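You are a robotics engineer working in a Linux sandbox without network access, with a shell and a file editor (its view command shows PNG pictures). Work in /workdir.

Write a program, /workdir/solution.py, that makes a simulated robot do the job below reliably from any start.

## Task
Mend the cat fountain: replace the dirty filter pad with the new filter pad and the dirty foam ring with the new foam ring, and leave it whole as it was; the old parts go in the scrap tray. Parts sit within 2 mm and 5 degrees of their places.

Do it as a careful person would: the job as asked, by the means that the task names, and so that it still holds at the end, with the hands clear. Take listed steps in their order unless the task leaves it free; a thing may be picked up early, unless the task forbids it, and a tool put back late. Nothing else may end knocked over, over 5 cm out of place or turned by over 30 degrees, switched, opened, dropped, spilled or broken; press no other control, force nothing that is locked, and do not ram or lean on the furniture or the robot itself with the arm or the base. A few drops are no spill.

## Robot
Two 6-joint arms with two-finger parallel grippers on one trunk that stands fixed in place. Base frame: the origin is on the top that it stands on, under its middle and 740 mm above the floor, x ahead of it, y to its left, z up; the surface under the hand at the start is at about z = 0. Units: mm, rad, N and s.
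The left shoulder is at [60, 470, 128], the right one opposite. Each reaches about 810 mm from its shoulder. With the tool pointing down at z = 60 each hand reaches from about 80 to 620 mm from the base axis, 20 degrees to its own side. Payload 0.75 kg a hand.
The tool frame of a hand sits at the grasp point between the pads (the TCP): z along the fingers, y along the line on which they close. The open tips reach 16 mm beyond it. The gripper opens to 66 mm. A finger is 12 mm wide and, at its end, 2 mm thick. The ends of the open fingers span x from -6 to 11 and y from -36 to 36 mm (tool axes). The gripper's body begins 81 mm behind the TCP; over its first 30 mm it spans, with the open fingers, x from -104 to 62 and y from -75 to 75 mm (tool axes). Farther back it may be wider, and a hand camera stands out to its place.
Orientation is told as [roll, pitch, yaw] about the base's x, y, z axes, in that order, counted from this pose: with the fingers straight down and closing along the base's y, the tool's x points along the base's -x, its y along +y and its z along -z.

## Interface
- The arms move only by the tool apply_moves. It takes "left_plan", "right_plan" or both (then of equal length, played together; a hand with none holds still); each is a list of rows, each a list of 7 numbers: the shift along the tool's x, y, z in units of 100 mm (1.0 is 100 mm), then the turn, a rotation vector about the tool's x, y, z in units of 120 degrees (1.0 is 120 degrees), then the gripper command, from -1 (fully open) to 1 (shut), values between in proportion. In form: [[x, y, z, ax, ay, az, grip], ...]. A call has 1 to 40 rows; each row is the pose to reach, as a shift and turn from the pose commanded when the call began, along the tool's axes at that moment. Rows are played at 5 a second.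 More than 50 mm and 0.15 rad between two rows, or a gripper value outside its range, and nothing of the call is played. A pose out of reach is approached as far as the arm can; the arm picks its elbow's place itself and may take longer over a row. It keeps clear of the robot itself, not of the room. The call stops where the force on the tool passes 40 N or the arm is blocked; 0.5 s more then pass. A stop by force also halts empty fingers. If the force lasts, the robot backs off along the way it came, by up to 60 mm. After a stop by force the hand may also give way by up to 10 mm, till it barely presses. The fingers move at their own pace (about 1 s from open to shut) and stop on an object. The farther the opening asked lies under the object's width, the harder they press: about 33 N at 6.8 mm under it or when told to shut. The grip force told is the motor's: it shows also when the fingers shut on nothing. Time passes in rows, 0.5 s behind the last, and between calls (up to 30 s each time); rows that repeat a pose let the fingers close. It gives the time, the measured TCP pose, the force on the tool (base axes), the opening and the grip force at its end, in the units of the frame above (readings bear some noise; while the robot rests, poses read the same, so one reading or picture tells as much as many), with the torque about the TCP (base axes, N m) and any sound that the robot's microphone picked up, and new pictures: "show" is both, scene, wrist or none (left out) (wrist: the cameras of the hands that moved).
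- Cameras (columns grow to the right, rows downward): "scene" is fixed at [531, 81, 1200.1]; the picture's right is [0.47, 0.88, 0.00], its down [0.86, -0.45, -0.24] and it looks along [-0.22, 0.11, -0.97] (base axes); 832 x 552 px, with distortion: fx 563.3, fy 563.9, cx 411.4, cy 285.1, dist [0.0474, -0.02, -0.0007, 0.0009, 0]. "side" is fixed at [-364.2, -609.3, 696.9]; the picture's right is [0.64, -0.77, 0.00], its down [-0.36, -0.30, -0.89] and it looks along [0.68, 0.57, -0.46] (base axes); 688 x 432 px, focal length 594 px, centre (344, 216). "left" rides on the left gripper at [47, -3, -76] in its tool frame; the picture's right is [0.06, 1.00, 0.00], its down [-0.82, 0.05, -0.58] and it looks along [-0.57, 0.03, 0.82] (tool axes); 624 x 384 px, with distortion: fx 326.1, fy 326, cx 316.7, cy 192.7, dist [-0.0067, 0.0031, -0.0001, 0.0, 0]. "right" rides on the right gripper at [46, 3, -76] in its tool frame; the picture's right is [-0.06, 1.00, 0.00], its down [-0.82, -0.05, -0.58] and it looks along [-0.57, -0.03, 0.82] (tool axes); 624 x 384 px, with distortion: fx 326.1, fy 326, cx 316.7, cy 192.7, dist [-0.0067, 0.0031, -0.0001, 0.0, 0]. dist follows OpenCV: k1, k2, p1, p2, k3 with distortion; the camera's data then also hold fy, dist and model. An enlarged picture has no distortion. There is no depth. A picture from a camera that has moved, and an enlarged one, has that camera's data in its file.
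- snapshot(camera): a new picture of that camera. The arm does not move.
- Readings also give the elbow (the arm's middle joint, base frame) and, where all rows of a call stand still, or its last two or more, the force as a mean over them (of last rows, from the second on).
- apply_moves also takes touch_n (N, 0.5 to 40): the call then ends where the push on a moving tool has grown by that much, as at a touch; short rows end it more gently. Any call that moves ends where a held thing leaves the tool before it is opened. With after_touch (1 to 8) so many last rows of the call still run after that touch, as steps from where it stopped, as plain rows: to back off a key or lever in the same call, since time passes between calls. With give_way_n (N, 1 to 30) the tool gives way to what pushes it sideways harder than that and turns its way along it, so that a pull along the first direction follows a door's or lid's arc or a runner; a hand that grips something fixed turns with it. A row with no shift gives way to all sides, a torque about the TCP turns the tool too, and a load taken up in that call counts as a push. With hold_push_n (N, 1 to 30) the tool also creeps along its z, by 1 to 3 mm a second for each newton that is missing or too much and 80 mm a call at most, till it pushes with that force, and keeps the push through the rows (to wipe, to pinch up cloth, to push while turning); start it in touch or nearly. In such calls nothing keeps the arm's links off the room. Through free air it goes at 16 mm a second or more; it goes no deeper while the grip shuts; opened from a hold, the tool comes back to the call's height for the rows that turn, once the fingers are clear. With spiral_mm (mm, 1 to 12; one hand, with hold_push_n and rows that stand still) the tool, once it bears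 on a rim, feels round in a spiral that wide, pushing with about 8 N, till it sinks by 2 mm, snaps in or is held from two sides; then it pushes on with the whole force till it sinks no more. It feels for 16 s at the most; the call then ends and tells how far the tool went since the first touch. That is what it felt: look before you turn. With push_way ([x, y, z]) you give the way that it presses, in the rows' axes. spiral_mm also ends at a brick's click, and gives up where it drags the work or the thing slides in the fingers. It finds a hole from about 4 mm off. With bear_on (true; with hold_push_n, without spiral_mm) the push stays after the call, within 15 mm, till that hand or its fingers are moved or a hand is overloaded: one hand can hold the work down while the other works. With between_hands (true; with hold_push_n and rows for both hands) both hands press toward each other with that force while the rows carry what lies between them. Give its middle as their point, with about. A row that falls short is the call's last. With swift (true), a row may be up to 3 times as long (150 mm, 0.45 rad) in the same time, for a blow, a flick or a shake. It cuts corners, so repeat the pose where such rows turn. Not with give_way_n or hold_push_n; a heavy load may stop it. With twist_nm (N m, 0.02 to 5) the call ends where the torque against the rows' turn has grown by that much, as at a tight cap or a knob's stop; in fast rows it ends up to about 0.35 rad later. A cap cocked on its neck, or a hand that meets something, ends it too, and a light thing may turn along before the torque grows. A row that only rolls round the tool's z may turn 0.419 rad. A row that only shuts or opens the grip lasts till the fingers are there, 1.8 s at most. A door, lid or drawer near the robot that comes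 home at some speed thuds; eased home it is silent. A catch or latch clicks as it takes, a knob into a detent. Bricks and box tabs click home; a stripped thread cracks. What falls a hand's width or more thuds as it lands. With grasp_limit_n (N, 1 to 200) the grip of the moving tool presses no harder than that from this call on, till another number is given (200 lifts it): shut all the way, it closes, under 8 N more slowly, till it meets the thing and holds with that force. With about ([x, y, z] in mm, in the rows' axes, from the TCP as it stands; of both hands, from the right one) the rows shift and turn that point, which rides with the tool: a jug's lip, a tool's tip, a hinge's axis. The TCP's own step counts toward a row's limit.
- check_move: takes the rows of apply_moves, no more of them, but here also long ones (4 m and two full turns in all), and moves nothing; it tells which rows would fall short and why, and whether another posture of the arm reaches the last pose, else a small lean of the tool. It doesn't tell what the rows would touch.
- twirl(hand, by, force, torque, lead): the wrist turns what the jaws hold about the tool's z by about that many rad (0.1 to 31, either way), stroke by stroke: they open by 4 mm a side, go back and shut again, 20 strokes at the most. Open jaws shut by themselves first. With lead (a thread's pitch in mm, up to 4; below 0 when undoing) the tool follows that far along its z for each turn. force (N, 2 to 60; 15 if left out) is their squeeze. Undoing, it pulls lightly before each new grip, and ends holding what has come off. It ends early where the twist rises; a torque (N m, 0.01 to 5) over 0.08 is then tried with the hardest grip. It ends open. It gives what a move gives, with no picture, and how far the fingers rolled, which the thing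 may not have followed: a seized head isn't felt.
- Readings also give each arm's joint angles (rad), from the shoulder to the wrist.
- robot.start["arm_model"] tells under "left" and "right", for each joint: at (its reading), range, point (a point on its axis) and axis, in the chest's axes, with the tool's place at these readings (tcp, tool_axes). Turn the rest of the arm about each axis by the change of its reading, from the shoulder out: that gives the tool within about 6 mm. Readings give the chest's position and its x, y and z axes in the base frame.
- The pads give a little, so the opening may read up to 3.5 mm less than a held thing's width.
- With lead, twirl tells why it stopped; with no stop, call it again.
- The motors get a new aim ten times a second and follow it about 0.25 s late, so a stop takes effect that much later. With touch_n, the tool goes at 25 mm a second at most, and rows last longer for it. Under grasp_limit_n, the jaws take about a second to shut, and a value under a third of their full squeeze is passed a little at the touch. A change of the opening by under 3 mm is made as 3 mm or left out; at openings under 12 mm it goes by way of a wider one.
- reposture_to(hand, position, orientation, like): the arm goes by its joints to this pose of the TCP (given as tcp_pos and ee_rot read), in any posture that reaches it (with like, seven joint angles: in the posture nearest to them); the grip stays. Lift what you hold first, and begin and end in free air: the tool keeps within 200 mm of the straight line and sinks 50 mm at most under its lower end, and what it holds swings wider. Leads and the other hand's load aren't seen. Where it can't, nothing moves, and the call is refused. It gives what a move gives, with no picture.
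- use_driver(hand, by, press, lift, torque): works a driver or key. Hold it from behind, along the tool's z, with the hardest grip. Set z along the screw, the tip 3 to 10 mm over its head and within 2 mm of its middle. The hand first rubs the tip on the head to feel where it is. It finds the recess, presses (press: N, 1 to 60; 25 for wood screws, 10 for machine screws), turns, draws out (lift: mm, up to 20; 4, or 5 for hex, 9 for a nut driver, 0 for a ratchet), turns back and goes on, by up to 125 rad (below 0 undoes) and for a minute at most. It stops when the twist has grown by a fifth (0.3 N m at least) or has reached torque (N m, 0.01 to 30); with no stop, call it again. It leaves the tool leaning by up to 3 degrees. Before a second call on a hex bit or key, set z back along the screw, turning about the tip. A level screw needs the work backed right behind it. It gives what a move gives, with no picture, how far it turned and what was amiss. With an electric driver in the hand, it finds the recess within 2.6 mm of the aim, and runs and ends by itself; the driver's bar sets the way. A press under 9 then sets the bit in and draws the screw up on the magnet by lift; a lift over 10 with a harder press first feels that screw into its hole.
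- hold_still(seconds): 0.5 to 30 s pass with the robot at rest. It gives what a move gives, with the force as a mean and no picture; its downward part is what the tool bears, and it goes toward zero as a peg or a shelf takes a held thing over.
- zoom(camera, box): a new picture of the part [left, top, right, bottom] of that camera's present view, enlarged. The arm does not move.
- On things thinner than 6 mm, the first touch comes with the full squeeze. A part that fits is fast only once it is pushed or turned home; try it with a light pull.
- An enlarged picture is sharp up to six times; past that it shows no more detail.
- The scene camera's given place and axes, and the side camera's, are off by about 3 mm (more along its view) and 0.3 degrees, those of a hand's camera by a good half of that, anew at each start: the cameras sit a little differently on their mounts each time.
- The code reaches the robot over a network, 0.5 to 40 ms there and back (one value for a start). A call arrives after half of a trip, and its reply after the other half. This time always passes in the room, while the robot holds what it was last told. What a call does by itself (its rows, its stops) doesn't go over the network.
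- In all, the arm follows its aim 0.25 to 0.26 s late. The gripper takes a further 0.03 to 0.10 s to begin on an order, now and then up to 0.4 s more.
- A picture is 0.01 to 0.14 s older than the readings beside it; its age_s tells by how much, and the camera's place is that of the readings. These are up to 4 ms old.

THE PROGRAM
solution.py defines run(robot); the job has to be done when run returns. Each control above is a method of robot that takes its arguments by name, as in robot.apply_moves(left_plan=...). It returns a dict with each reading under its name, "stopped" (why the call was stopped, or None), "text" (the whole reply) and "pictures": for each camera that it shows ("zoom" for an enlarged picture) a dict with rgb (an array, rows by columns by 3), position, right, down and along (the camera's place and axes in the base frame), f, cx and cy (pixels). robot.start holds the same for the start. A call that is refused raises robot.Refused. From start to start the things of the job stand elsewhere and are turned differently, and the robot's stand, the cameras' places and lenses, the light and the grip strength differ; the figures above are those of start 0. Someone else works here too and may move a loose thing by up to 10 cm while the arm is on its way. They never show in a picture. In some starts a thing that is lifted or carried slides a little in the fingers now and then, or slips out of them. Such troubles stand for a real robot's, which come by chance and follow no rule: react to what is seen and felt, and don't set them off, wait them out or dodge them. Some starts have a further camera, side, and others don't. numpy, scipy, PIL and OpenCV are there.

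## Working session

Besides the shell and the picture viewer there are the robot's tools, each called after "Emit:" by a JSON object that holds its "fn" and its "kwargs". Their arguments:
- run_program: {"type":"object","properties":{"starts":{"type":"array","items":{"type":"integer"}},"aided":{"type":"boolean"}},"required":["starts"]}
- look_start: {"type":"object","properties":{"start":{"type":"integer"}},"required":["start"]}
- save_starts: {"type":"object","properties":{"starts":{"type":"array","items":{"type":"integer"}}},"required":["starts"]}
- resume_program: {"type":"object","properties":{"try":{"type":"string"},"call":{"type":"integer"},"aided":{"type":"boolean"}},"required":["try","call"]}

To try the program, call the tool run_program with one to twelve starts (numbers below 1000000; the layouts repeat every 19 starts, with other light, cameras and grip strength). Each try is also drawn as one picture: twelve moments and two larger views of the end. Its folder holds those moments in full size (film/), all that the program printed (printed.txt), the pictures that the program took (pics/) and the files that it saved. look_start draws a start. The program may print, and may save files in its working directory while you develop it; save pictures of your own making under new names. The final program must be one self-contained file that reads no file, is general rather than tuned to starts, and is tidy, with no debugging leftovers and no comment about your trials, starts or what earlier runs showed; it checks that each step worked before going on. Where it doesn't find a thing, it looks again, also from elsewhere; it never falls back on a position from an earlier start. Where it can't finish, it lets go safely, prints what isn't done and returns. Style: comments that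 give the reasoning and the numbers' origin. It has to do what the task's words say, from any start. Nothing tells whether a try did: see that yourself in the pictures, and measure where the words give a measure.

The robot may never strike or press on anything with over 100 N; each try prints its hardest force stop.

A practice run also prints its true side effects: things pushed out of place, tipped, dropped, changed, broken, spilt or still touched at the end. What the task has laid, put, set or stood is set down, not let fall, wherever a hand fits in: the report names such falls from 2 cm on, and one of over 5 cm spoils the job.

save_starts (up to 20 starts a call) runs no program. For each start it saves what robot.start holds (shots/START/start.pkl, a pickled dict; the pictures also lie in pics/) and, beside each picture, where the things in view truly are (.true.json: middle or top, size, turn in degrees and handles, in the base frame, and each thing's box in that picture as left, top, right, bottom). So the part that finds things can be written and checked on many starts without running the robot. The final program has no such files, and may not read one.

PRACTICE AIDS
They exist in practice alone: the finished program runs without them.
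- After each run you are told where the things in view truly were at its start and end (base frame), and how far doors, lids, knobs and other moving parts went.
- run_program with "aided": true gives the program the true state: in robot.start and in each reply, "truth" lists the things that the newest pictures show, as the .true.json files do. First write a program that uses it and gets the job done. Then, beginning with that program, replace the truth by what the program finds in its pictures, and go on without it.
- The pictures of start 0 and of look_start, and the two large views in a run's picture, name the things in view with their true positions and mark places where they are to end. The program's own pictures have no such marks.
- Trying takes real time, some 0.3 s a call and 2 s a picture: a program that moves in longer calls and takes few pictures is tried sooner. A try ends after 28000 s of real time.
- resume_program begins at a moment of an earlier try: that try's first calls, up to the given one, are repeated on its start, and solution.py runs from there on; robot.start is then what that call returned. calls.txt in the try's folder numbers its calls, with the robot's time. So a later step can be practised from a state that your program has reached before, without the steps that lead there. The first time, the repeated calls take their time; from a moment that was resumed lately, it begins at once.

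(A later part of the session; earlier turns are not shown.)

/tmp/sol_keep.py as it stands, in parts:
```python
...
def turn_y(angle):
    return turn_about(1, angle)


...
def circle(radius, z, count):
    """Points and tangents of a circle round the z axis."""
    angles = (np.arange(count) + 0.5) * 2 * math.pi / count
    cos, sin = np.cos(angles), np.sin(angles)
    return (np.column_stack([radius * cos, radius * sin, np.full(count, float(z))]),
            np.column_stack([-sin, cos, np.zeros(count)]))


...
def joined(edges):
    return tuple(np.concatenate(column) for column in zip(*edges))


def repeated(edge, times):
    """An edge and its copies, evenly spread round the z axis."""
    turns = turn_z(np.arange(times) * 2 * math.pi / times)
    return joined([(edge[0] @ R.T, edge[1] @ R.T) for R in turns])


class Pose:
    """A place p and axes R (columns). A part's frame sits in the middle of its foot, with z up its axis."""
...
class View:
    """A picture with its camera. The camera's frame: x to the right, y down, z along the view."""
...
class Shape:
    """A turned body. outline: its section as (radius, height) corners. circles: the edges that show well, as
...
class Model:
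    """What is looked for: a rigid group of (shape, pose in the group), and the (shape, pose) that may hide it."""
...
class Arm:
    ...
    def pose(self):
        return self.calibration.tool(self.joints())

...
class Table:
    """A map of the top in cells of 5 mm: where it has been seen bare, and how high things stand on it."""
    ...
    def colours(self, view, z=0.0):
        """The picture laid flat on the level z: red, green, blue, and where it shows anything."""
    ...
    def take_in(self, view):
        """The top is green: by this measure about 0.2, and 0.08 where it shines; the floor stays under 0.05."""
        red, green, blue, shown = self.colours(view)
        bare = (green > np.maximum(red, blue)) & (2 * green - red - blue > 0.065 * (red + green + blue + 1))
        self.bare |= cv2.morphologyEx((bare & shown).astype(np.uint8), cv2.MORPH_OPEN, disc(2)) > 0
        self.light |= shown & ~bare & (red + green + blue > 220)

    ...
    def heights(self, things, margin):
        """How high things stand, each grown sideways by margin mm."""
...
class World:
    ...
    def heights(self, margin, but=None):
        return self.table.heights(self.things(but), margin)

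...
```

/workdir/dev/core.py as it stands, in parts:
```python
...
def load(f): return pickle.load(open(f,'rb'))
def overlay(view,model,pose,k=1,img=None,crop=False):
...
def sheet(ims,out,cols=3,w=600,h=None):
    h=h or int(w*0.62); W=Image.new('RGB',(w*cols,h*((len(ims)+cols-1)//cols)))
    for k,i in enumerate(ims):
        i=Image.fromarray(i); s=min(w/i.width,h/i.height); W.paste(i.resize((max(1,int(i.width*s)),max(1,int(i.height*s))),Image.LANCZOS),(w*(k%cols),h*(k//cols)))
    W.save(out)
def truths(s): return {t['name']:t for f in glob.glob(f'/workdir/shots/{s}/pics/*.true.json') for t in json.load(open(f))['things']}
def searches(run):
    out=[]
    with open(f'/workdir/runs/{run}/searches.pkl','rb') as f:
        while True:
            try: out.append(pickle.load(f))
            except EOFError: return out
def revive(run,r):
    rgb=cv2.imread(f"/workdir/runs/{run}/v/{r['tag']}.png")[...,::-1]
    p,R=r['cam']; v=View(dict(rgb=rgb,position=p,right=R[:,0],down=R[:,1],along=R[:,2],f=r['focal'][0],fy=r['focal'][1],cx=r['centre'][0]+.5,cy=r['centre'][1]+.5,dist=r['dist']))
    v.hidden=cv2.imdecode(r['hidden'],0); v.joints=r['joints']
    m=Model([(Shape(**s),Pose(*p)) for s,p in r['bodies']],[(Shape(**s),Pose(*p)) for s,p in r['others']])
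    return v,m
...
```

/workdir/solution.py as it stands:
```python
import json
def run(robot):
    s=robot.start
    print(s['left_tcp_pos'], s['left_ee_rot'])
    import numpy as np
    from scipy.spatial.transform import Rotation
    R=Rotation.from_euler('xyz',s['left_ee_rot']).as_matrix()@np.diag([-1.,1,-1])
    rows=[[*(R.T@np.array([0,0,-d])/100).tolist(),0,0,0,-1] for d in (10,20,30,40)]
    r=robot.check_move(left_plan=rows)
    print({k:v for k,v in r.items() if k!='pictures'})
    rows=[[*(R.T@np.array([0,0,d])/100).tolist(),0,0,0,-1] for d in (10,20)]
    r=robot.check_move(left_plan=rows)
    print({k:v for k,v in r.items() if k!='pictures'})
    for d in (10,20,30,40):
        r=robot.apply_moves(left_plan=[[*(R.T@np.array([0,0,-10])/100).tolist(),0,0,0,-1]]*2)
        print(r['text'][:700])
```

Emit:
{"fn": "resume_program", "kwargs": {"try": "015_start3", "call": 248}}

```text
start 3: the program ran to its end; ended at 419 s after 6 calls; force stops 0; side effects: none; picture: runs/016_start3/film.png
truly, at the start (base frame, mm): cat fountain bowl middle [329.0, 155.0, 69.0], turned -123.0 degrees; foam ring middle [228.0, 360.0, 13.0], turned -32.0 degrees; filter pad middle [340.0, 510.0, 11.0], turned 77.0 degrees; steel dome middle [329.0, 155.0, 98.0], turned -123.0 degrees; flower spout middle [329.0, 155.0, 139.0], turned -123.0 degrees; scrap tray top [440.0, -120.0, 4.0], turned -90.0 degrees; leaflet middle [604.0, 230.0, 133.0], turned -90.0 degrees
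truly, at the end (base frame, mm): cat fountain bowl middle [329.0, 155.0, 69.0], turned -123.0 degrees; foam ring middle [233.0, 454.0, 13.0], turned -38.0 degrees; pump cage middle [201.0, 252.0, 25.0], turned -130.0 degrees; filter holder middle [401.0, 338.0, 17.0], turned -95.0 degrees; filter pad middle [340.0, 510.0, 11.0], turned 77.0 degrees; steel dome middle [25.0, 192.0, 24.0], turned -170.0 degrees; flower spout middle [176.0, 158.0, 17.0], turned 111.0 degrees; dirty filter pad middle [442.0, -157.0, 15.0], turned 170.0 degrees; dirty foam ring middle [443.0, -63.0, 17.0], turned -129.0 degrees; scrap tray top [440.0, -120.0, 4.0], turned -90.0 degrees; leaflet middle [604.0, 230.0, 133.0], turned -90.0 degrees
os: [322.4, -474.3, 325.5]
right_ee_rot: [-0.005, -0.075, -0.07]
right_force: [-0.5, -0.1, 0.2]
right_ft_torque: [-0.01, -0.01, 0.0]
right_width: 64.2
right_gripper_force: 0.0
right_joint angles: [-0.009, -0.319, 0.0, 1.574, -0.009, 1.813, 0.058]
right_elbow: [23.0, -469.9, 432.1]
left joints allow a turn about the tool's z of: [0.873, -0.873]
chest position: [-0.1, 0.2, 128.1]
chest axes: [[1
time: 417.2
left_tcp_pos: [224.0, 360.1, 50.9]
left_ee_rot: [-0.023, -0.466, -0.564]
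left_force: [-0.1, 2.4, 6.7]
left_ft_torque: [0.11, 0.2, -0.05]
left_width: 65.8
left_gripper_force: 0.1
left_joint angles: [0.569, -0.665, 0.0, 2.845, 0.045, 0.497, -0.037]
left_elbow: [-57.1, 544.8, 401.2]
right_tcp_pos: [322.4, -474.3, 325.5]
right_ee_rot: [-0.005, -0.075, -0.07]
right_force: [0.5, -0.1, 0.0]
right_ft_torque: [0.03, 0.01, 0.03]
right_width: 64.2
right_gripper_force: 0.0
right_joint angles: [-0.009, -0.319, 0.0, 1.574, -0.009, 1.813, 0.058]
right_elbow: [23.0, -469.9, 432.1]
left joints allow a turn about the tool's z of: [0.873, -0.698]
chest position: [-0.1, 0.2, 128.1]
chest axes: [[1.0
time: 417.9
left_tcp_pos: [224.3, 358.9, 45.5]
left_ee_rot: [-0.026, -0.466, -0.562]
left_force: [-0.1, 0.8, 7.0]
left_ft_torque: [0.06, 0.23, 0.0]
left_width: 65.8
left_gripper_force: 0.1
left_joint angles: [0.576, -0.639, 0.0, 2.855, 0.045, 0.459, -0.03]
left_elbow: [-50.1, 540.9, 404.0]
left hand out of reach, approached as far as the arm can: row 1 (row 1: the arm would meet the robot's body; short by 5.0 mm and 0.0 rad)
right_tcp_pos: [322.4, -474.3, 325.5]
right_ee_rot: [-0.005, -0.075, -0.07]
right_force: [0.9, -1.0, 0.0]
right_ft_torque: [0.0, 0.01, -0.01]
right_width: 64.2
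right_gripper_force: 0.0
right_joint angles: [-0.009, -0.319, 0.0, 1.574, -0.009, 1.813, 0.058]
right_elbow: [2
time: 418.6
left_tcp_pos: [224.3, 358.9, 45.2]
left_ee_rot: [-0.026, -0.466, -0.562]
left_force: [-0.9, 0.3, 7.0]
left_ft_torque: [0.12, 0.23, 0.0]
left_width: 65.8
left_gripper_force: 0.0
left_joint angles: [0.576, -0.637, 0.0, 2.855, 0.045, 0.459, -0.028]
left_elbow: [-50.2, 541.0, 405.2]
left hand out of reach, approached as far as the arm can: row 1 (row 1: the arm would meet the robot's body; short by 10.0 mm and 0.0 rad)
right_tcp_pos: [322.4, -474.3, 325.5]
right_ee_rot: [-0.005, -0.075, -0.07]
right_force: [0.5, -0.5, 0.0]
right_ft_torque: [-0.01, 0.0, 0.01]
right_width: 64.2
right_gripper_force: 0.0
right_joint angles: [-0.009, -0.319, 0.0, 1.574, -0.009, 1.813, 0.058]
right_elbow:
```

```bash
cd /workdir && head -c 1800 runs/016_start3/printed.txt; cp /tmp/sol_keep.py solution.py
```

```text
[225.0, 358.9, 69.5] [-0.026, -0.466, -0.562]
{'stopped': None, 'text': "left hand would fall short: row 3, 4 (row 3: the arm would meet the robot's body; short by 5.0 mm and 0.0 rad; no clear posture reaches the last pose from here; it does with the tool turned by [-0.035, 0.244, -0.087] rad about the base axes)", 'left hand would fall short': "row 3, 4 (row 3: the arm would meet the robot's body; short by 5.0 mm and 0.0 rad; no clear posture reaches the last pose from here; it does with the tool turned by [-0.035, 0.244, -0.087] rad about the base axes)"}
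{'stopped': None, 'text': 'every row is in reach', 'every row is in reach': ''}
time: 416.3
left_tcp_pos: [224.6, 359.7, 60.3]
left_ee_rot: [-0.022, -0.466, -0.565]
left_force: [-0.7, 0.9, 6.8]
left_ft_torque: [0.17, 0.19, -0.05]
left_width: 65.8
left_gripper_force: 0.1
left_joint angles: [0.567, -0.696, 0.0, 2.82, 0.044, 0.553, -0.037]
left_elbow: [-64.0, 549.0, 395.8]
right_tcp_pos: [322.4, -474.3, 325.5]
right_ee_rot: [-0.005, -0.075, -0.07]
right_force: [-0.5, -0.1, 0.2]
right_ft_torque: [-0.01, -0.01, 0.0]
right_width: 64.2
right_gripper_force: 0.0
right_joint angles: [-0.009, -0.319, 0.0, 1.574, -0.009, 1.813, 0.058]
right_elbow: [23.0, -469.9, 432.1]
left joints allow a turn about the tool's z of: [0.873, -0.873]
chest position: [-0.1, 0.2, 128.1]
chest axes: [[1
time: 417.2
left_tcp_pos: [224.0, 360.1, 50.9]
left_ee_rot: [-0.023, -0.466, -0.564]
left_force: [-0.1, 2.4, 6.7]
left_ft_torque: [0.11, 0.2, -0.05]
left_width: 65.8
left_gripper_force: 0.1
left_joint angles: [0.569, -0.665, 0.0, 2.845, 0.045, 0.497, -0.037]
left_elbow: [-57.1, 544.8, 401.2]
right_tcp_pos: [322.4, -474.3, 325.5]
right_ee_rot: [-0.005, -0.075, -0.07]
right_force: [0.5, -0.1, 0.0]
right_ft_torque: [0.03, 0.01, 0.03]
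right_width: 64.2
ri
```

```bash
cd /workdir && cat > /tmp/a.py <<'E'
exec(open('/workdir/dev/core.py').read())
ims=[]
for run,tags in (('015_start2',['v044','v045','v047']),):
    S=searches(run)
    for t in tags:
        r=[r for r in S if r['tag']==t][-1]; v,m=revive(run,r); ims.append(overlay(v,m,Pose(*r['pose']),2))
for run in ('015_start1',):
    S=searches(run)
    for r in S:
        if r['joints'] is not None and r['bodies'][0][0]['period']==math.pi:
            v,m=revive(run,r); ims.append(overlay(v,m,Pose(*r['pose']),2)); print(r['tag'],r['pose'][0],r['share'])
sheet(ims,'/tmp/m.png',2,900)
E
python3 /tmp/a.py; grep -h -A3 "sight right scrap" runs/015_start*/log.txt | grep -E "add" | cut -c1-150
```

```text
v042 [ 443.53 -126.91   -3.3 ] 0.9611650485436893
 117  208.4    13s           add True [<[ 435.95 -121.78   -2.69] tilt0.7 yaw90.7> share1.00 n105] label11 cost7 n4 place[ 435.61 -121.2 ]
 123  221.6    15s           add True [<[ 443.53 -126.91   -3.3 ] tilt1.2 yaw-91.0> share0.96 n99] label11 cost7 n4 place[ 444.33 -126.84]
 127  222.3    19s           add True [<[ 437.16 -124.35   -4.12] tilt1.7 yaw94.2> share0.78 n78] label11 cost7 n2 place[ 436.85 -122.55]
 119  212.8    13s           add True [<[ 443.25 -126.45   -4.34] tilt1.2 yaw88.4> share0.98 n98] label11 cost12 n4 place[ 443.47 -125.66]
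 123  225.6    20s           add True [<[ 396.3  -124.92   -2.28] tilt0.9 yaw89.1> share0.99 n101] label11 cost9 n4 place[ 395.75 -124.16]
 119  210.7    16s           add True [<[ 445.33 -122.71   -6.15] tilt1.5 yaw-90.8> share1.00 n104] label11 cost17 n4 place[ 444.25 -122.25]
```

View /tmp/m.png

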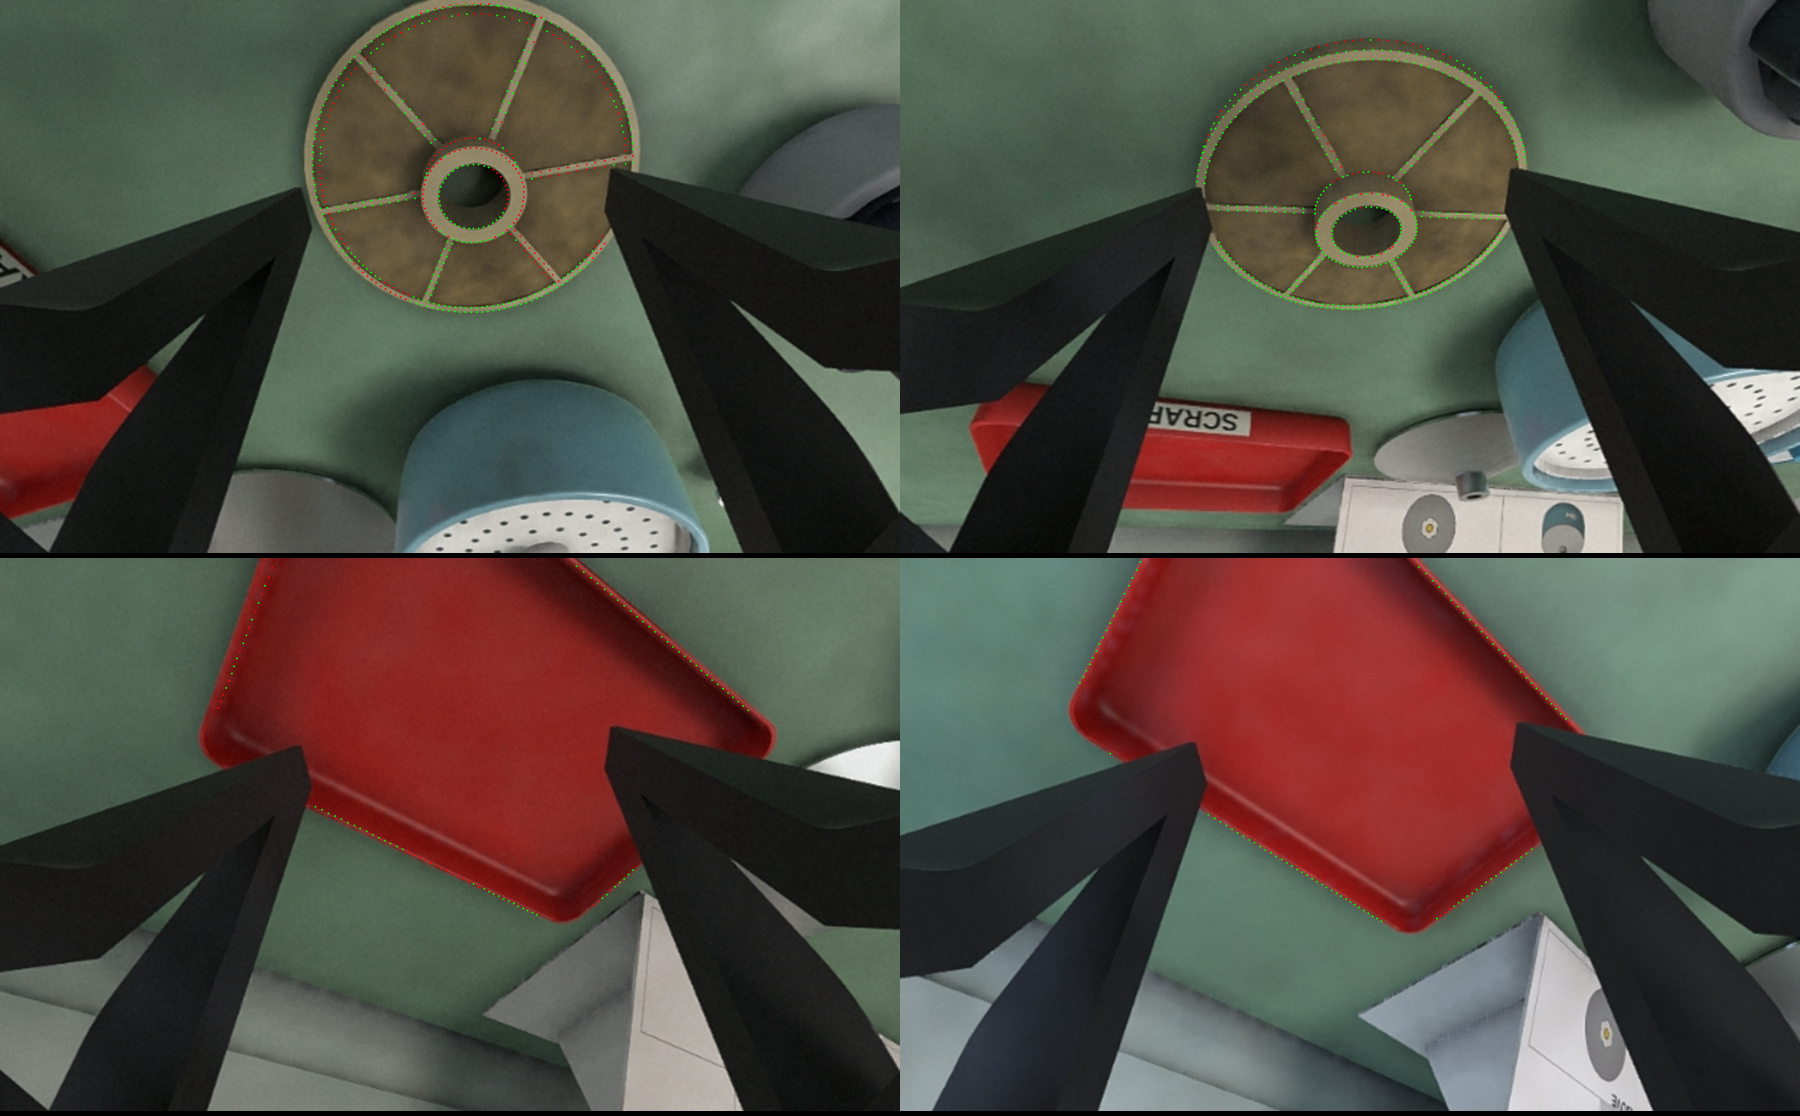

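```bash
cd /workdir && grep -n -E "steel dome" runs/015_start4/log.txt | head -30 | sed -E 's/ +/ /g' | cut -c1-120; echo; awk '/pick left steel dome/{f=1} /insist . flower/{f=0} f' runs/015_start4/log.txt | awk '$1>380' | grep -E "= (True|grip)|TRUTH|set_fing|STOP|let_go" | sed -E 's/ +/ /g' | cut -c1-170 | head -20; grep -B3 "does not show in the fingers" runs/015_start5/log.txt | sed -E 's/ +/ /g' | cut -c1-170 | head -5
```

```text
135: 60 111.1 17s insist . steel dome
136: 60 111.1 17s park steel dome
137: 60 111.1 17s pick left steel dome
138: 60 111.1 17s locate left steel dome
140: 62 116.8 17s sight left steel dome 20 v030
146: 64 121.0 18s sight left steel dome
180: 84 152.5 18s sight left steel dome
735: 384 637.1 28s insist . steel dome
736: 384 637.1 28s install steel dome
737: 384 637.1 28s pick left steel dome .
738: 384 637.1 28s locate left steel dome
740: 386 642.8 28s sight left steel dome 20 v087
746: 388 646.9 28s sight left steel dome
786: 415 687.0 28s locate left steel dome
788: 417 689.6 28s sight left steel dome 20 v091

 381 631.5 28s set_fingers (64.0,) -> 64.0 gf0.0
 384 637.1 28s = True <[173.36 210.63 67.5 ] tilt0.0 yaw-46.8> true[170. 212. 78.] foot67.0 tilt0 yaw-168.0
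 386 642.8 28s = True <[439.98 570.67 0. ] tilt0.0 yaw81.4> true[447. 563. 24.] foot0.0 tilt0 yaw-99.0
 387 644.2 28s set_fingers (50.0,) -> 50.2 gf0.1
 389 646.9 28s = True <[439.95 570.62 0. ] tilt0.0 yaw81.4> true[447. 563. 24.] foot0.0 tilt0 yaw-99.0
 395 656.3 28s set_fingers (0,) -> 25.7 gf16.0
 397 658.3 28s = grip pinch[-0.39 0.07 -0.67] axis[ 0.19 -0.32 -57.29] true[445. 565. 42.] foot16.0 tilt1 yaw-99.0
 398 664.7 28s TRUTH leaflet [555. 230. 133.] -91.0 -> [558. 226. 133.] -91.0 tilt 0
 399 664.7 28s = grip pinch[-0.33 0.06 -0.62] axis[ 0.34 -0.46 -57.29] true[170. 212. 173.] foot147.0 tilt1 yaw180.0
 413 683.2 28s let_go left <[172.54 211.76 74. ] tilt0.0 yaw0.0> 51.00
 414 684.5 28s set_fingers (50.0,) -> 49.7 gf0.0
 417 689.6 29s = True <[173.34 211.99 74. ] tilt0.0 yaw0.0> true[169. 213. 98.] foot74.0 tilt0 yaw179.0
 49 88.9 12s search v025 [<[258.79 207.07 152.69] tilt18.6 yaw20.5> share0.57 n51] d [ 1.14 -0.66 0.41]
 49 88.9 12s search v025 [<[238.65 222.82 153.66] tilt31.3 yaw21.9> share0.44 n48] d [-4.94 3.39 -1.33]
 49 88.9 12s search v025 [<[260.73 205.45 157.04] tilt27.2 yaw20.4> share0.49 n41] d [-0.32 0.55 3.01]
 49 88.9 12s !! see_grip Setback the flower spout does not show in the fingers
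 49 88.9 12s !! pick Setback the flower spout does not show in the fingers
```

```bash
cd /workdir && sed -n 135,184p runs/015_start4/log.txt | grep -E "= (True|grip)|TRUTH|set_fing|STOP|let_go|put_down" | sed -E 's/ +/ /g' | cut -c1-170; grep -E "^ *39[6-9] " runs/015_start4/log.txt | grep along | sed -E 's/ +/ /g' | cut -c1-170; cat > /tmp/a.py <<'E'
exec(open('/workdir/dev/core.py').read())
ims=[]
for k in range(6):
    run=f'015_start{k}'
    S=searches(run)
    R=[r for r in S if len(r['bodies'])==1 and r['bodies'][0][0]['outline'][:2]==[(0,0),(11.5,0)] and abs(r['doubt'][3]-2.9*DEG)<1e-6]
    print(run,[(r['tag'],round(r['share'],2),r['count']) for r in R])
    r=R[0]; v,m=revive(run,r); ims.append(overlay(v,m,Pose(*r['pose']),3,crop=True))
sheet(ims,'/tmp/m.png',3,560,440)
E
python3 /tmp/a.py
```

```text
 62 116.8 18s = True <[171.99 212.23 74. ] tilt0.0 yaw0.0> true[168. 213. 98.] foot74.0 tilt0 yaw-168.0
 63 118.4 18s set_fingers (50.0,) -> 51.6 gf0.0
 65 121.0 18s = True <[171.94 212.24 74. ] tilt0.0 yaw0.0> true[168. 213. 98.] foot74.0 tilt0 yaw-168.0
 74 133.6 18s set_fingers (0,) -> 27.3 gf15.8
 76 136.9 18s = grip pinch[-0.46 0.04 -0.12] axis[ 0.68 0.01 -57.29] true[168. 213. 175.] foot150.0 tilt0 yaw-168.0
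 76 136.9 18s put_down left <[440. 570. 0.] tilt0.0 yaw81.4>
 78 143.4 18s = grip pinch[1.59 0.04 0.34] axis[ 4.89 0.06 -57.09] true[446. 563. 59.] foot27.0 tilt4 yaw-99.0
 82 148.9 18s let_go left <[440. 570. 0.] tilt0.0 yaw81.4> 45
 83 150.2 18s set_fingers (50.0,) -> 49.7 gf0.1
 85 152.5 18s = True <[439.97 569.66 0. ] tilt0.0 yaw81.4> true[447. 563. 24.] foot0.0 tilt0 yaw-99.0
 396 658.3 28s along <H[442.22 571.26 73.25] lean0.4 yaw15> off[-1.29 2.39 -6.55] [-0.52 0.88 -0.05] F[ -0.8 -0.4 -10.2] w25.7
 398 664.7 28s along <H[173.36 209.78 198.32] lean0.4 yaw-67> off[ 0.53 -1.29 -1.07] [ 0.36 -0.72 0.14] F[ 4.9 -10.5 1.8] w25.7
015_start0 [('v025', 0.83, 80), ('v026', 0.82, 79), ('v097', 0.84, 80), ('v098', 0.83, 79)]
015_start1 [('v025', 0.8, 76), ('v026', 0.85, 80), ('v093', 0.88, 84), ('v094', 0.81, 77)]
015_start2 [('v030', 0.85, 81), ('v031', 0.86, 82)]
015_start3 [('v025', 0.84, 81), ('v026', 0.84, 81)]
015_start4 [('v027', 0.83, 79), ('v028', 0.85, 81), ('v094', 0.86, 82), ('v095', 0.87, 83)]
015_start5 [('v025', 0.51, 48), ('v025', 0.39, 37), ('v025', 0.51, 49), ('v025', 0.36, 37), ('v025', 0.57, 51), ('v025', 0.44, 48), ('v025', 0.49, 41), ('v026', 0.85, 81), ('v096', 0.81, 79), ('v097', 0.74, 71), ('v097', 0.72, 68), ('v097', 0.5, 47), ('v097', 0.4, 40), ('v097', 0.62, 56), ('v097', 0.31, 34), ('v097', 0.49, 41)]
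```

View /tmp/m.png

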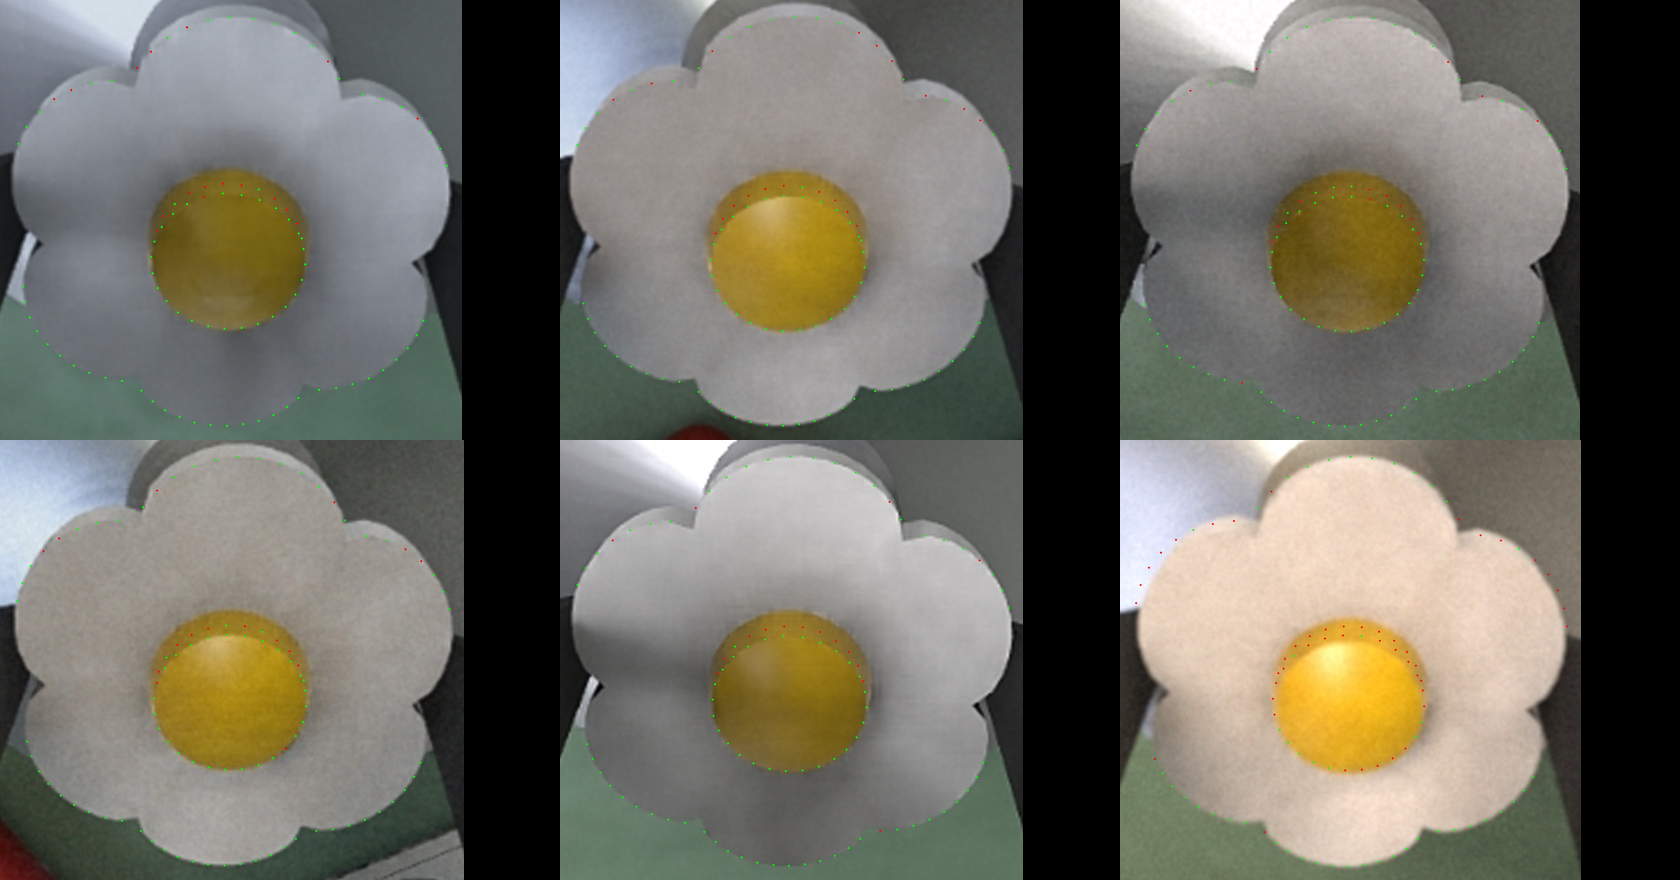

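```bash
cd /workdir && ls runs/015_start4/pics | head -8; cat > /tmp/a.py <<'E'
exec(open('/workdir/dev/core.py').read())
import os
fs=sorted(glob.glob('/workdir/runs/015_start4/pics/*scene*.png')); print(fs[:4])
def pic(f):
    d=json.load(open(f[:-4]+'.json')); return d
print(pic(fs[0]).keys())
st=load('/workdir/shots/4/start.pkl')
T=Table([np.array([60,470,128.]),np.array([60,-470,128.])])
v=View(st['pictures']['scene']); T.take_in(v)
v2=View(st['pictures']['scene']); v2.rgb=np.array(Image.open(fs[-1]).convert('RGB')); T.take_in(v2)
H=T.heights([],0)
r,g,b,s=T.colours(v2)
im=np.dstack([r,g,b]).astype(np.uint8); hh=cv2.applyColorMap(np.clip(H,0,255).astype(np.uint8),cv2.COLORMAP_JET)[...,::-1]
both=np.hstack([cv2.resize(x,None,fx=3,fy=3,interpolation=cv2.INTER_NEAREST)[::-1,::-1] for x in (im,hh)])
Image.fromarray(both).save('/tmp/m.png'); print(truths(4)['leaflet'])
E
python3 /tmp/a.py
```

```text
000_left.json
000_left.png
000_right.json
000_right.png
000_scene.json
000_scene.png
000_side.json
000_side.png
['/workdir/runs/015_start4/pics/000_scene.png', '/workdir/runs/015_start4/pics/007_scene.png', '/workdir/runs/015_start4/pics/287_scene.png']
dict_keys(['position', 'right', 'down', 'along', 'f', 'cx', 'cy', 'fy', 'dist', 'model', 'age_s'])
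{'name': 'leaflet', 'centre': [554.0, 230.0, 133.0], 'size': [420.0, 193.0, 265.0], 'yaw': -90.0, 'tilt': 0, 'foot_top_z': [0.0, 265.0], 'box': [-1, 126, 339, 387]}
```

View /tmp/m.png

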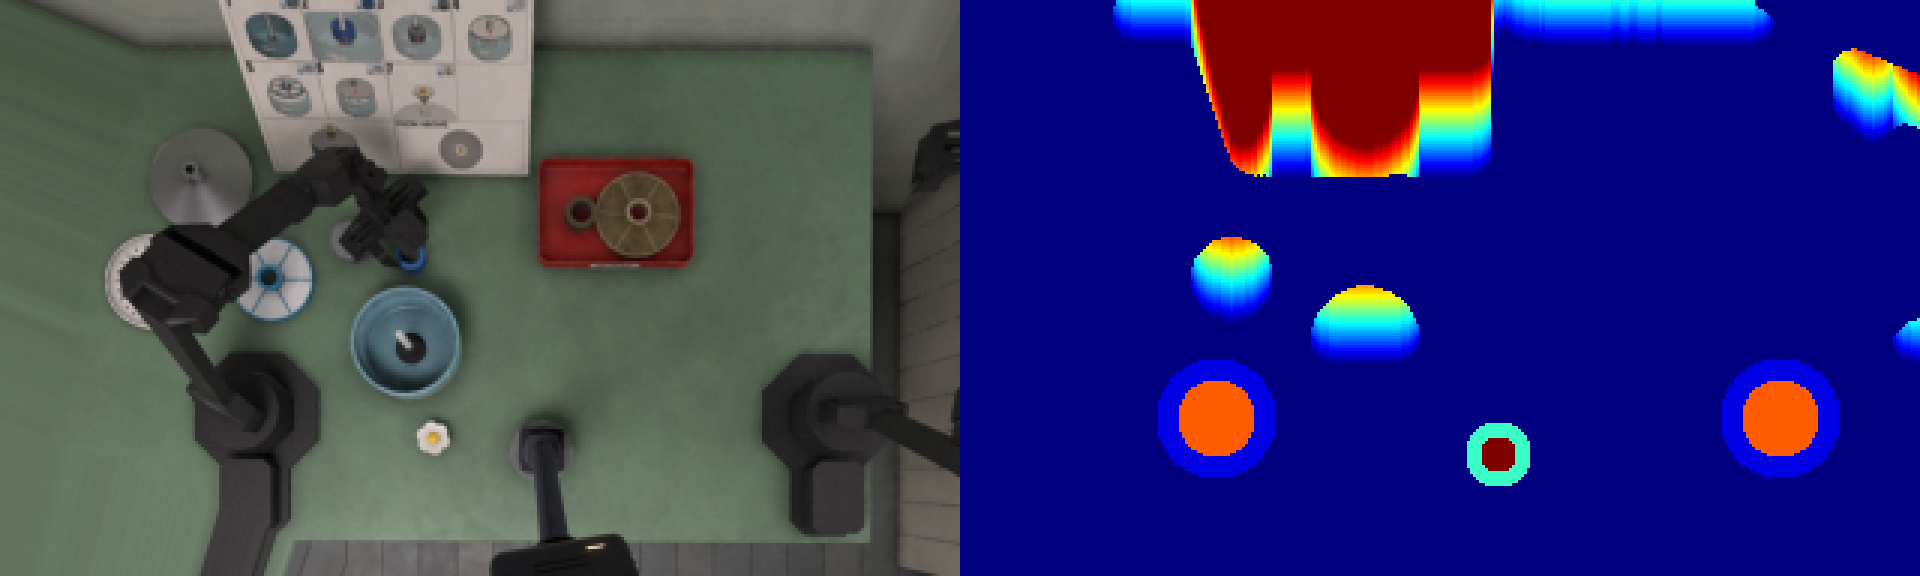

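```bash
cd /workdir && cat > /tmp/a.py <<'E'
exec(open('/workdir/dev/core.py').read())
data=[]
for k in range(6):
    run=f'015_start{k}'
    S=searches(run)
    seen=set()
    for r in S:
        if len(r['bodies'])==1 and r['bodies'][0][0]['outline'][:2]==[(0,0),(11.5,0)] and r['share']>0.7 and r['tag'] not in seen:
            seen.add(r['tag']); v,m=revive(run,r); data.append((v,Pose(*r['pose']),r['doubt'],m.others))
print(len(data))
def shape(kr=9,kb=27,kt=29.7,pr=13,pd=14,sr=11.5,low=None,kr2=None):
    points, tangents = circle(pr, 27, 48)
    free = points[:, 0] > pr * math.cos(60 * DEG)
    e=[(points[free] + [pd, 0, 0], tangents[free])]
    if low: e.append((points[free] + [pd, 0, low-27], tangents[free]))
    return Shape([(0, 0), (sr, 0), (sr, 18), (23, 21), (23, min(27,kb)), (kr, min(27,kb)), (kr, kt), (0, kt+2)],
                 [(kr2 or kr, kt), (kr, kb), (sr, 0)], [(sr, 0, 18)], repeated(joined(e), 6), 60 * DEG)
def score(**k):
    s=shape(**k); R=[fit(v,Model([(s,Pose())],o),p,d,blur=1.5) for v,p,d,o in data[::2]]
    return round(np.mean([r.share for r in R]),3), round(np.mean([r.count for r in R]),1)
b=dict(kr=9,kb=27,kt=29.7,pr=13,pd=14,sr=11.5)
print(score(**b))
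for it in range(2):
  for name,vals in dict(kb=[23,24,24.5,25,25.5,26,27],kt=[29,29.5,30,30.5,31,32],kr=[8.7,8.85,9,9.15,9.3],pr=[12.7,13,13.3],pd=[13.7,14,14.3],sr=[10.5,11,11.5,12]).items():
    sc=[score(**{**b,name:x}) for x in vals]; b[name]=vals[int(np.argmax([s[0] for s in sc]))]
    if it: print(name,list(zip(vals,sc)))
print(b)
for low in (21,22,23,24,25): print(low,score(**b,low=low))
E
python3 /tmp/a.py 2>&1 | sed 's/np.float64//g'
```

```text
33
((0.837), (103.8))
kb [(23, ((0.879), (109.1))), (24, ((0.835), (103.6))), (24.5, ((0.835), (103.6))), (25, ((0.831), (103.1))), (25.5, ((0.839), (104.1))), (26, ((0.842), (104.4))), (27, ((0.847), (105.0)))]
kt [(29, ((0.802), (99.9))), (29.5, ((0.871), (107.9))), (30, ((0.879), (109.1))), (30.5, ((0.842), (104.6))), (31, ((0.773), (96.1))), (32, ((0.715), (89.0)))]
kr [(8.7, ((0.802), (98.6))), (8.85, ((0.853), (104.6))), (9, ((0.879), (109.1))), (9.15, ((0.842), (104.6))), (9.3, ((0.74), (92.0)))]
pr [(12.7, ((0.879), (109.1))), (13, ((0.863), (106.9))), (13.3, ((0.802), (99.4)))]
pd [(13.7, ((0.8), (99.7))), (14, ((0.868), (107.6))), (14.3, ((0.879), (109.1)))]
sr [(10.5, ((0.879), (109.1))), (11, ((0.879), (109.1))), (11.5, ((0.879), (109.1))), (12, ((0.879), (109.1)))]
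{'kr': 9, 'kb': 23, 'kt': 30, 'pr': 12.7, 'pd': 14.3, 'sr': 10.5}
21 ((0.686), (142.3))
22 ((0.676), (142.2))
23 ((0.631), (133.3))
24 ((0.627), (132.1))
25 ((0.64), (134.9))
```

```bash
cd /workdir && sed -i '/^b=dict/,$d' /tmp/a.py && cat >> /tmp/a.py <<'E'
b=dict(kr=9,kb=23,kt=30,pr=12.7,pd=14.3,sr=11.5)
for name,vals in dict(kb=[21.5,22,22.4,22.7,23,23.3,23.6],kt=[29.6,29.8,30,30.2],pr=[12.4,12.55,12.7,12.85],pd=[14.15,14.3,14.45,14.6]).items():
    sc=[score(**{**b,name:x}) for x in vals]; b[name]=vals[int(np.argmax([s[0] for s in sc]))]
    print(name,list(zip(vals,sc)))
print(b)
s=shape(**b); ims=[]
for v,p,d,o in data[:3]+data[10:16]:
    m=Model([(s,Pose())],o); r=fit(v,m,p,d,blur=1.5); ims.append(overlay(v,m,r.pose,4,crop=True)); print(round(r.share,2),r.pose.p-p.p)
sheet(ims,'/tmp/m.png',3,500,400)
E
python3 /tmp/a.py 2>&1 | sed 's/np.float64//g'
```

```text
33
kb [(21.5, ((0.869), (108.0))), (22, ((0.88), (109.2))), (22.4, ((0.895), (111.1))), (22.7, ((0.889), (110.2))), (23, ((0.879), (109.1))), (23.3, ((0.865), (107.3))), (23.6, ((0.848), (105.3)))]
kt [(29.6, ((0.888), (110.1))), (29.8, ((0.897), (111.2))), (30, ((0.895), (111.1))), (30.2, ((0.886), (109.9)))]
pr [(12.4, ((0.855), (106.2))), (12.55, ((0.885), (109.8))), (12.7, ((0.897), (111.2))), (12.85, ((0.897), (111.1)))]
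pd [(14.15, ((0.888), (110.1))), (14.3, ((0.897), (111.2))), (14.45, ((0.893), (110.6))), (14.6, ((0.882), (109.3)))]
{'kr': 9, 'kb': 22.4, 'kt': 29.8, 'pr': 12.7, 'pd': 14.3, 'sr': 11.5}
0.89 [ 0.01 -0.16 -0.06]
0.9 [ 0.04 -0.04  0.04]
0.85 [-0.16  0.02  0.4 ]
0.93 [-0.04  0.11  0.21]
0.93 [0.11 0.02 0.22]
0.96 [-0.04 -0.    0.03]
0.84 [ 0.08 -0.04  0.01]
0.88 [ 0.01 -0.17 -0.17]
0.93 [-0.12  0.03 -0.04]
```

View /tmp/m.png

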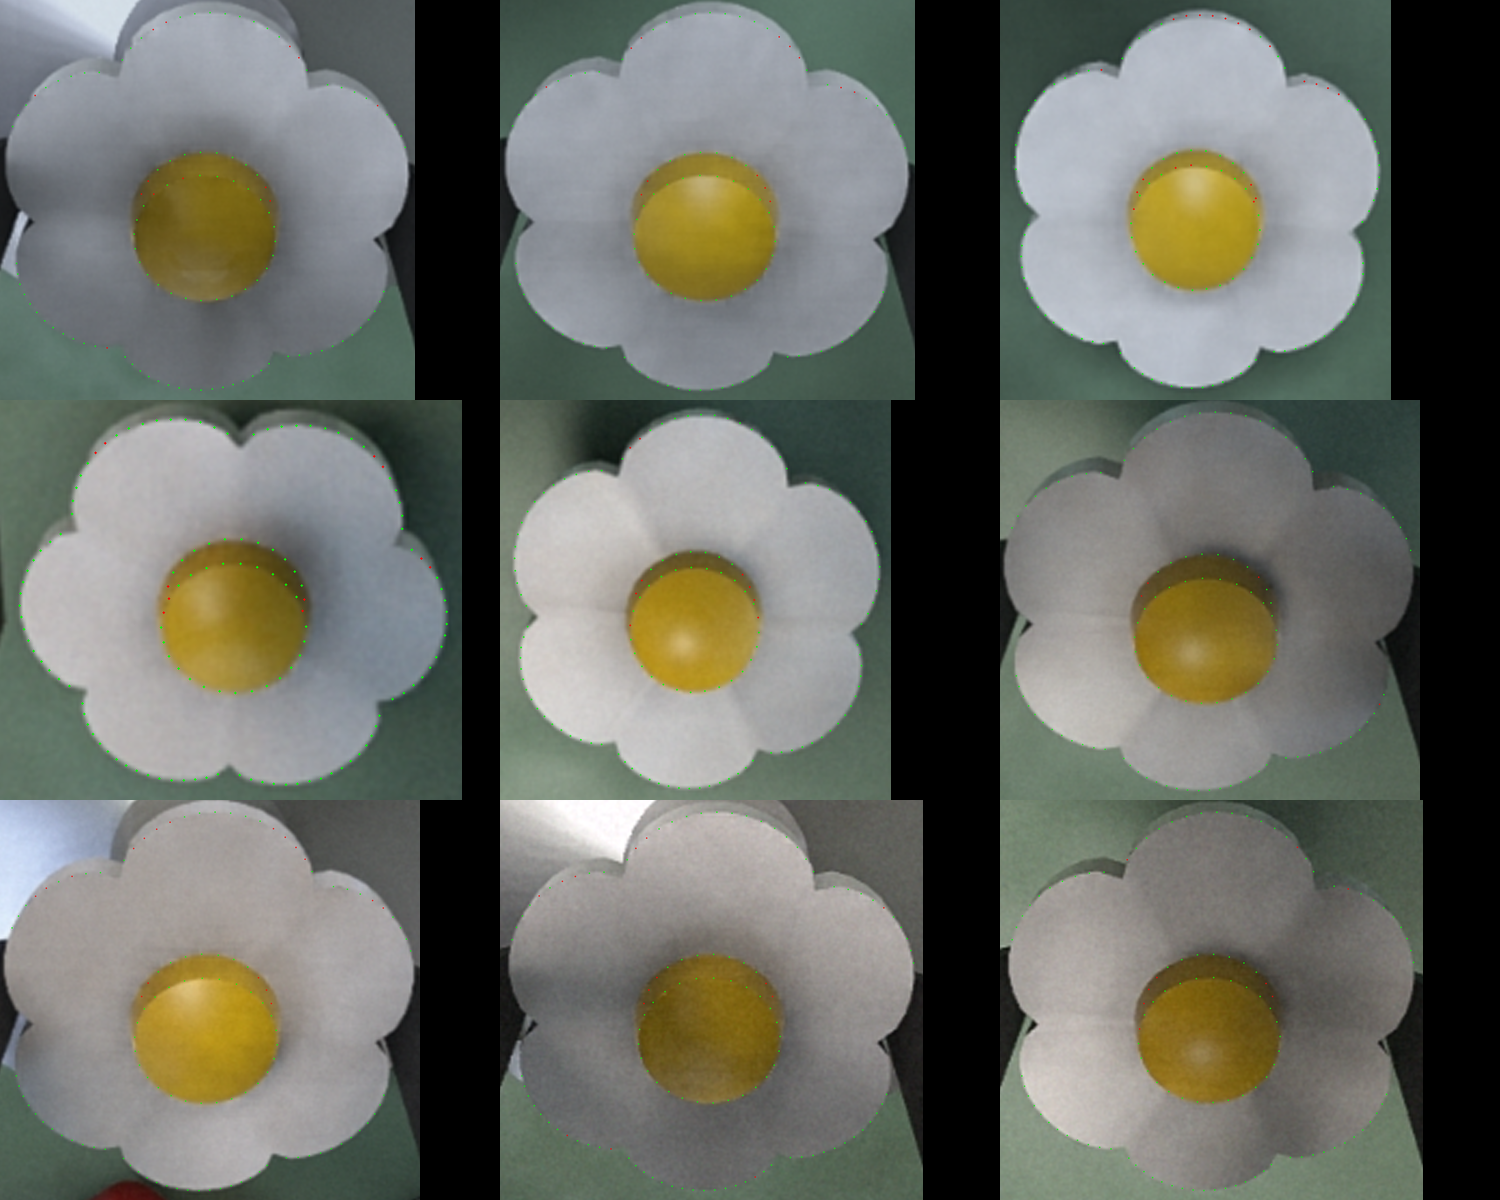

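```bash
cd /workdir && sed -i '/^def shape/,$d' /tmp/a.py && cat >> /tmp/a.py <<'E'
def shape(kr=9,kb=22.4,kt=29.8,pr=12.7,pd=14.3,sr=11.5,pz=27,sl=0,th=None,fr=60):
    points, tangents = circle(pr, 0, 48)
    free = points[:, 0] > pr * math.cos(fr * DEG)
    R=turn_y(-sl*DEG)
    e=[(points[free]@R.T + [pd, 0, pz], tangents[free]@R.T)]
    if th: e.append(((points[free]-[0,0,th])@R.T + [pd, 0, pz], tangents[free]@R.T))
    zo=pz+9*math.tan(sl*DEG)
    return Shape([(0, 0), (sr, 0), (sr, 18), (23, zo-4), (23, zo-0.5), (kr, kb), (kr, kt), (0, kt+2)],
                 [(kr, kt), (kr, kb), (sr, 0)], [(sr, 0, 18)], repeated(joined(e), 6), 60 * DEG)
def score(**k):
    s=shape(**k); R=[fit(v,Model([(s,Pose())],o),p,d,blur=1.5) for v,p,d,o in data[::2]]
    return round(np.mean([r.share for r in R]),3), round(np.mean([r.count for r in R]),1)
b=dict(kr=9,kb=22.4,kt=29.8,pr=12.7,pd=14.3)
best=None
for sl in (0,8,12,16,20):
  for pr,pd in ((12.7,14.3),(13,14.3),(12.5,15),(12,15.3),(13,14.6)):
    pz=27-10.5*math.sin(sl*DEG)
    s=score(**{**b,'pr':pr,'pd':pd},sl=sl,pz=pz)
    if best is None or s>best[0]: best=(s,dict(b,pr=pr,pd=pd,sl=sl,pz=pz))
print(best); b=best[1]
for it in range(3):
  for name,d in dict(pz=0.3,sl=2,kb=0.3,kt=0.2,pr=0.15,pd=0.15,kr=0.08).items():
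    vals=[b[name]+d*k for k in (0,-1,1)]
    sc=[score(**{**b,name:x}) for x in vals]; b[name]=round(vals[int(np.argmax([s[0] for s in sc]))],2)
  print(b,max(sc))
for th in (2,2.5,3,3.5,4,5): print(th,score(**b,th=th))
for fr in (60,70,80): print(fr,score(**b,fr=fr))
E
python3 /tmp/a.py 2>&1 | sed 's/np.float64//g'
```

```text
33
(((0.897), (111.2)), {'kr': 9, 'kb': 22.4, 'kt': 29.8, 'pr': 12.7, 'pd': 14.3, 'sl': 0, 'pz': 27.0})
{'kr': 9.0, 'kb': 22.4, 'kt': 29.8, 'pr': 12.7, 'pd': 14.3, 'sl': 0, 'pz': 27.0} ((0.897), (111.2))
{'kr': 9.0, 'kb': 22.4, 'kt': 29.8, 'pr': 12.7, 'pd': 14.3, 'sl': 0, 'pz': 27.0} ((0.897), (111.2))
{'kr': 9.0, 'kb': 22.4, 'kt': 29.8, 'pr': 12.7, 'pd': 14.3, 'sl': 0, 'pz': 27.0} ((0.897), (111.2))
2 ((0.657), (136.8))
2.5 ((0.654), (134.9))
3 ((0.655), (133.8))
3.5 ((0.657), (133.5))
4 ((0.667), (133.8))
5 ((0.725), (141.0))
60 ((0.897), (111.2))
70 ((0.84), (112.4))
80 ((0.741), (116.8))
```

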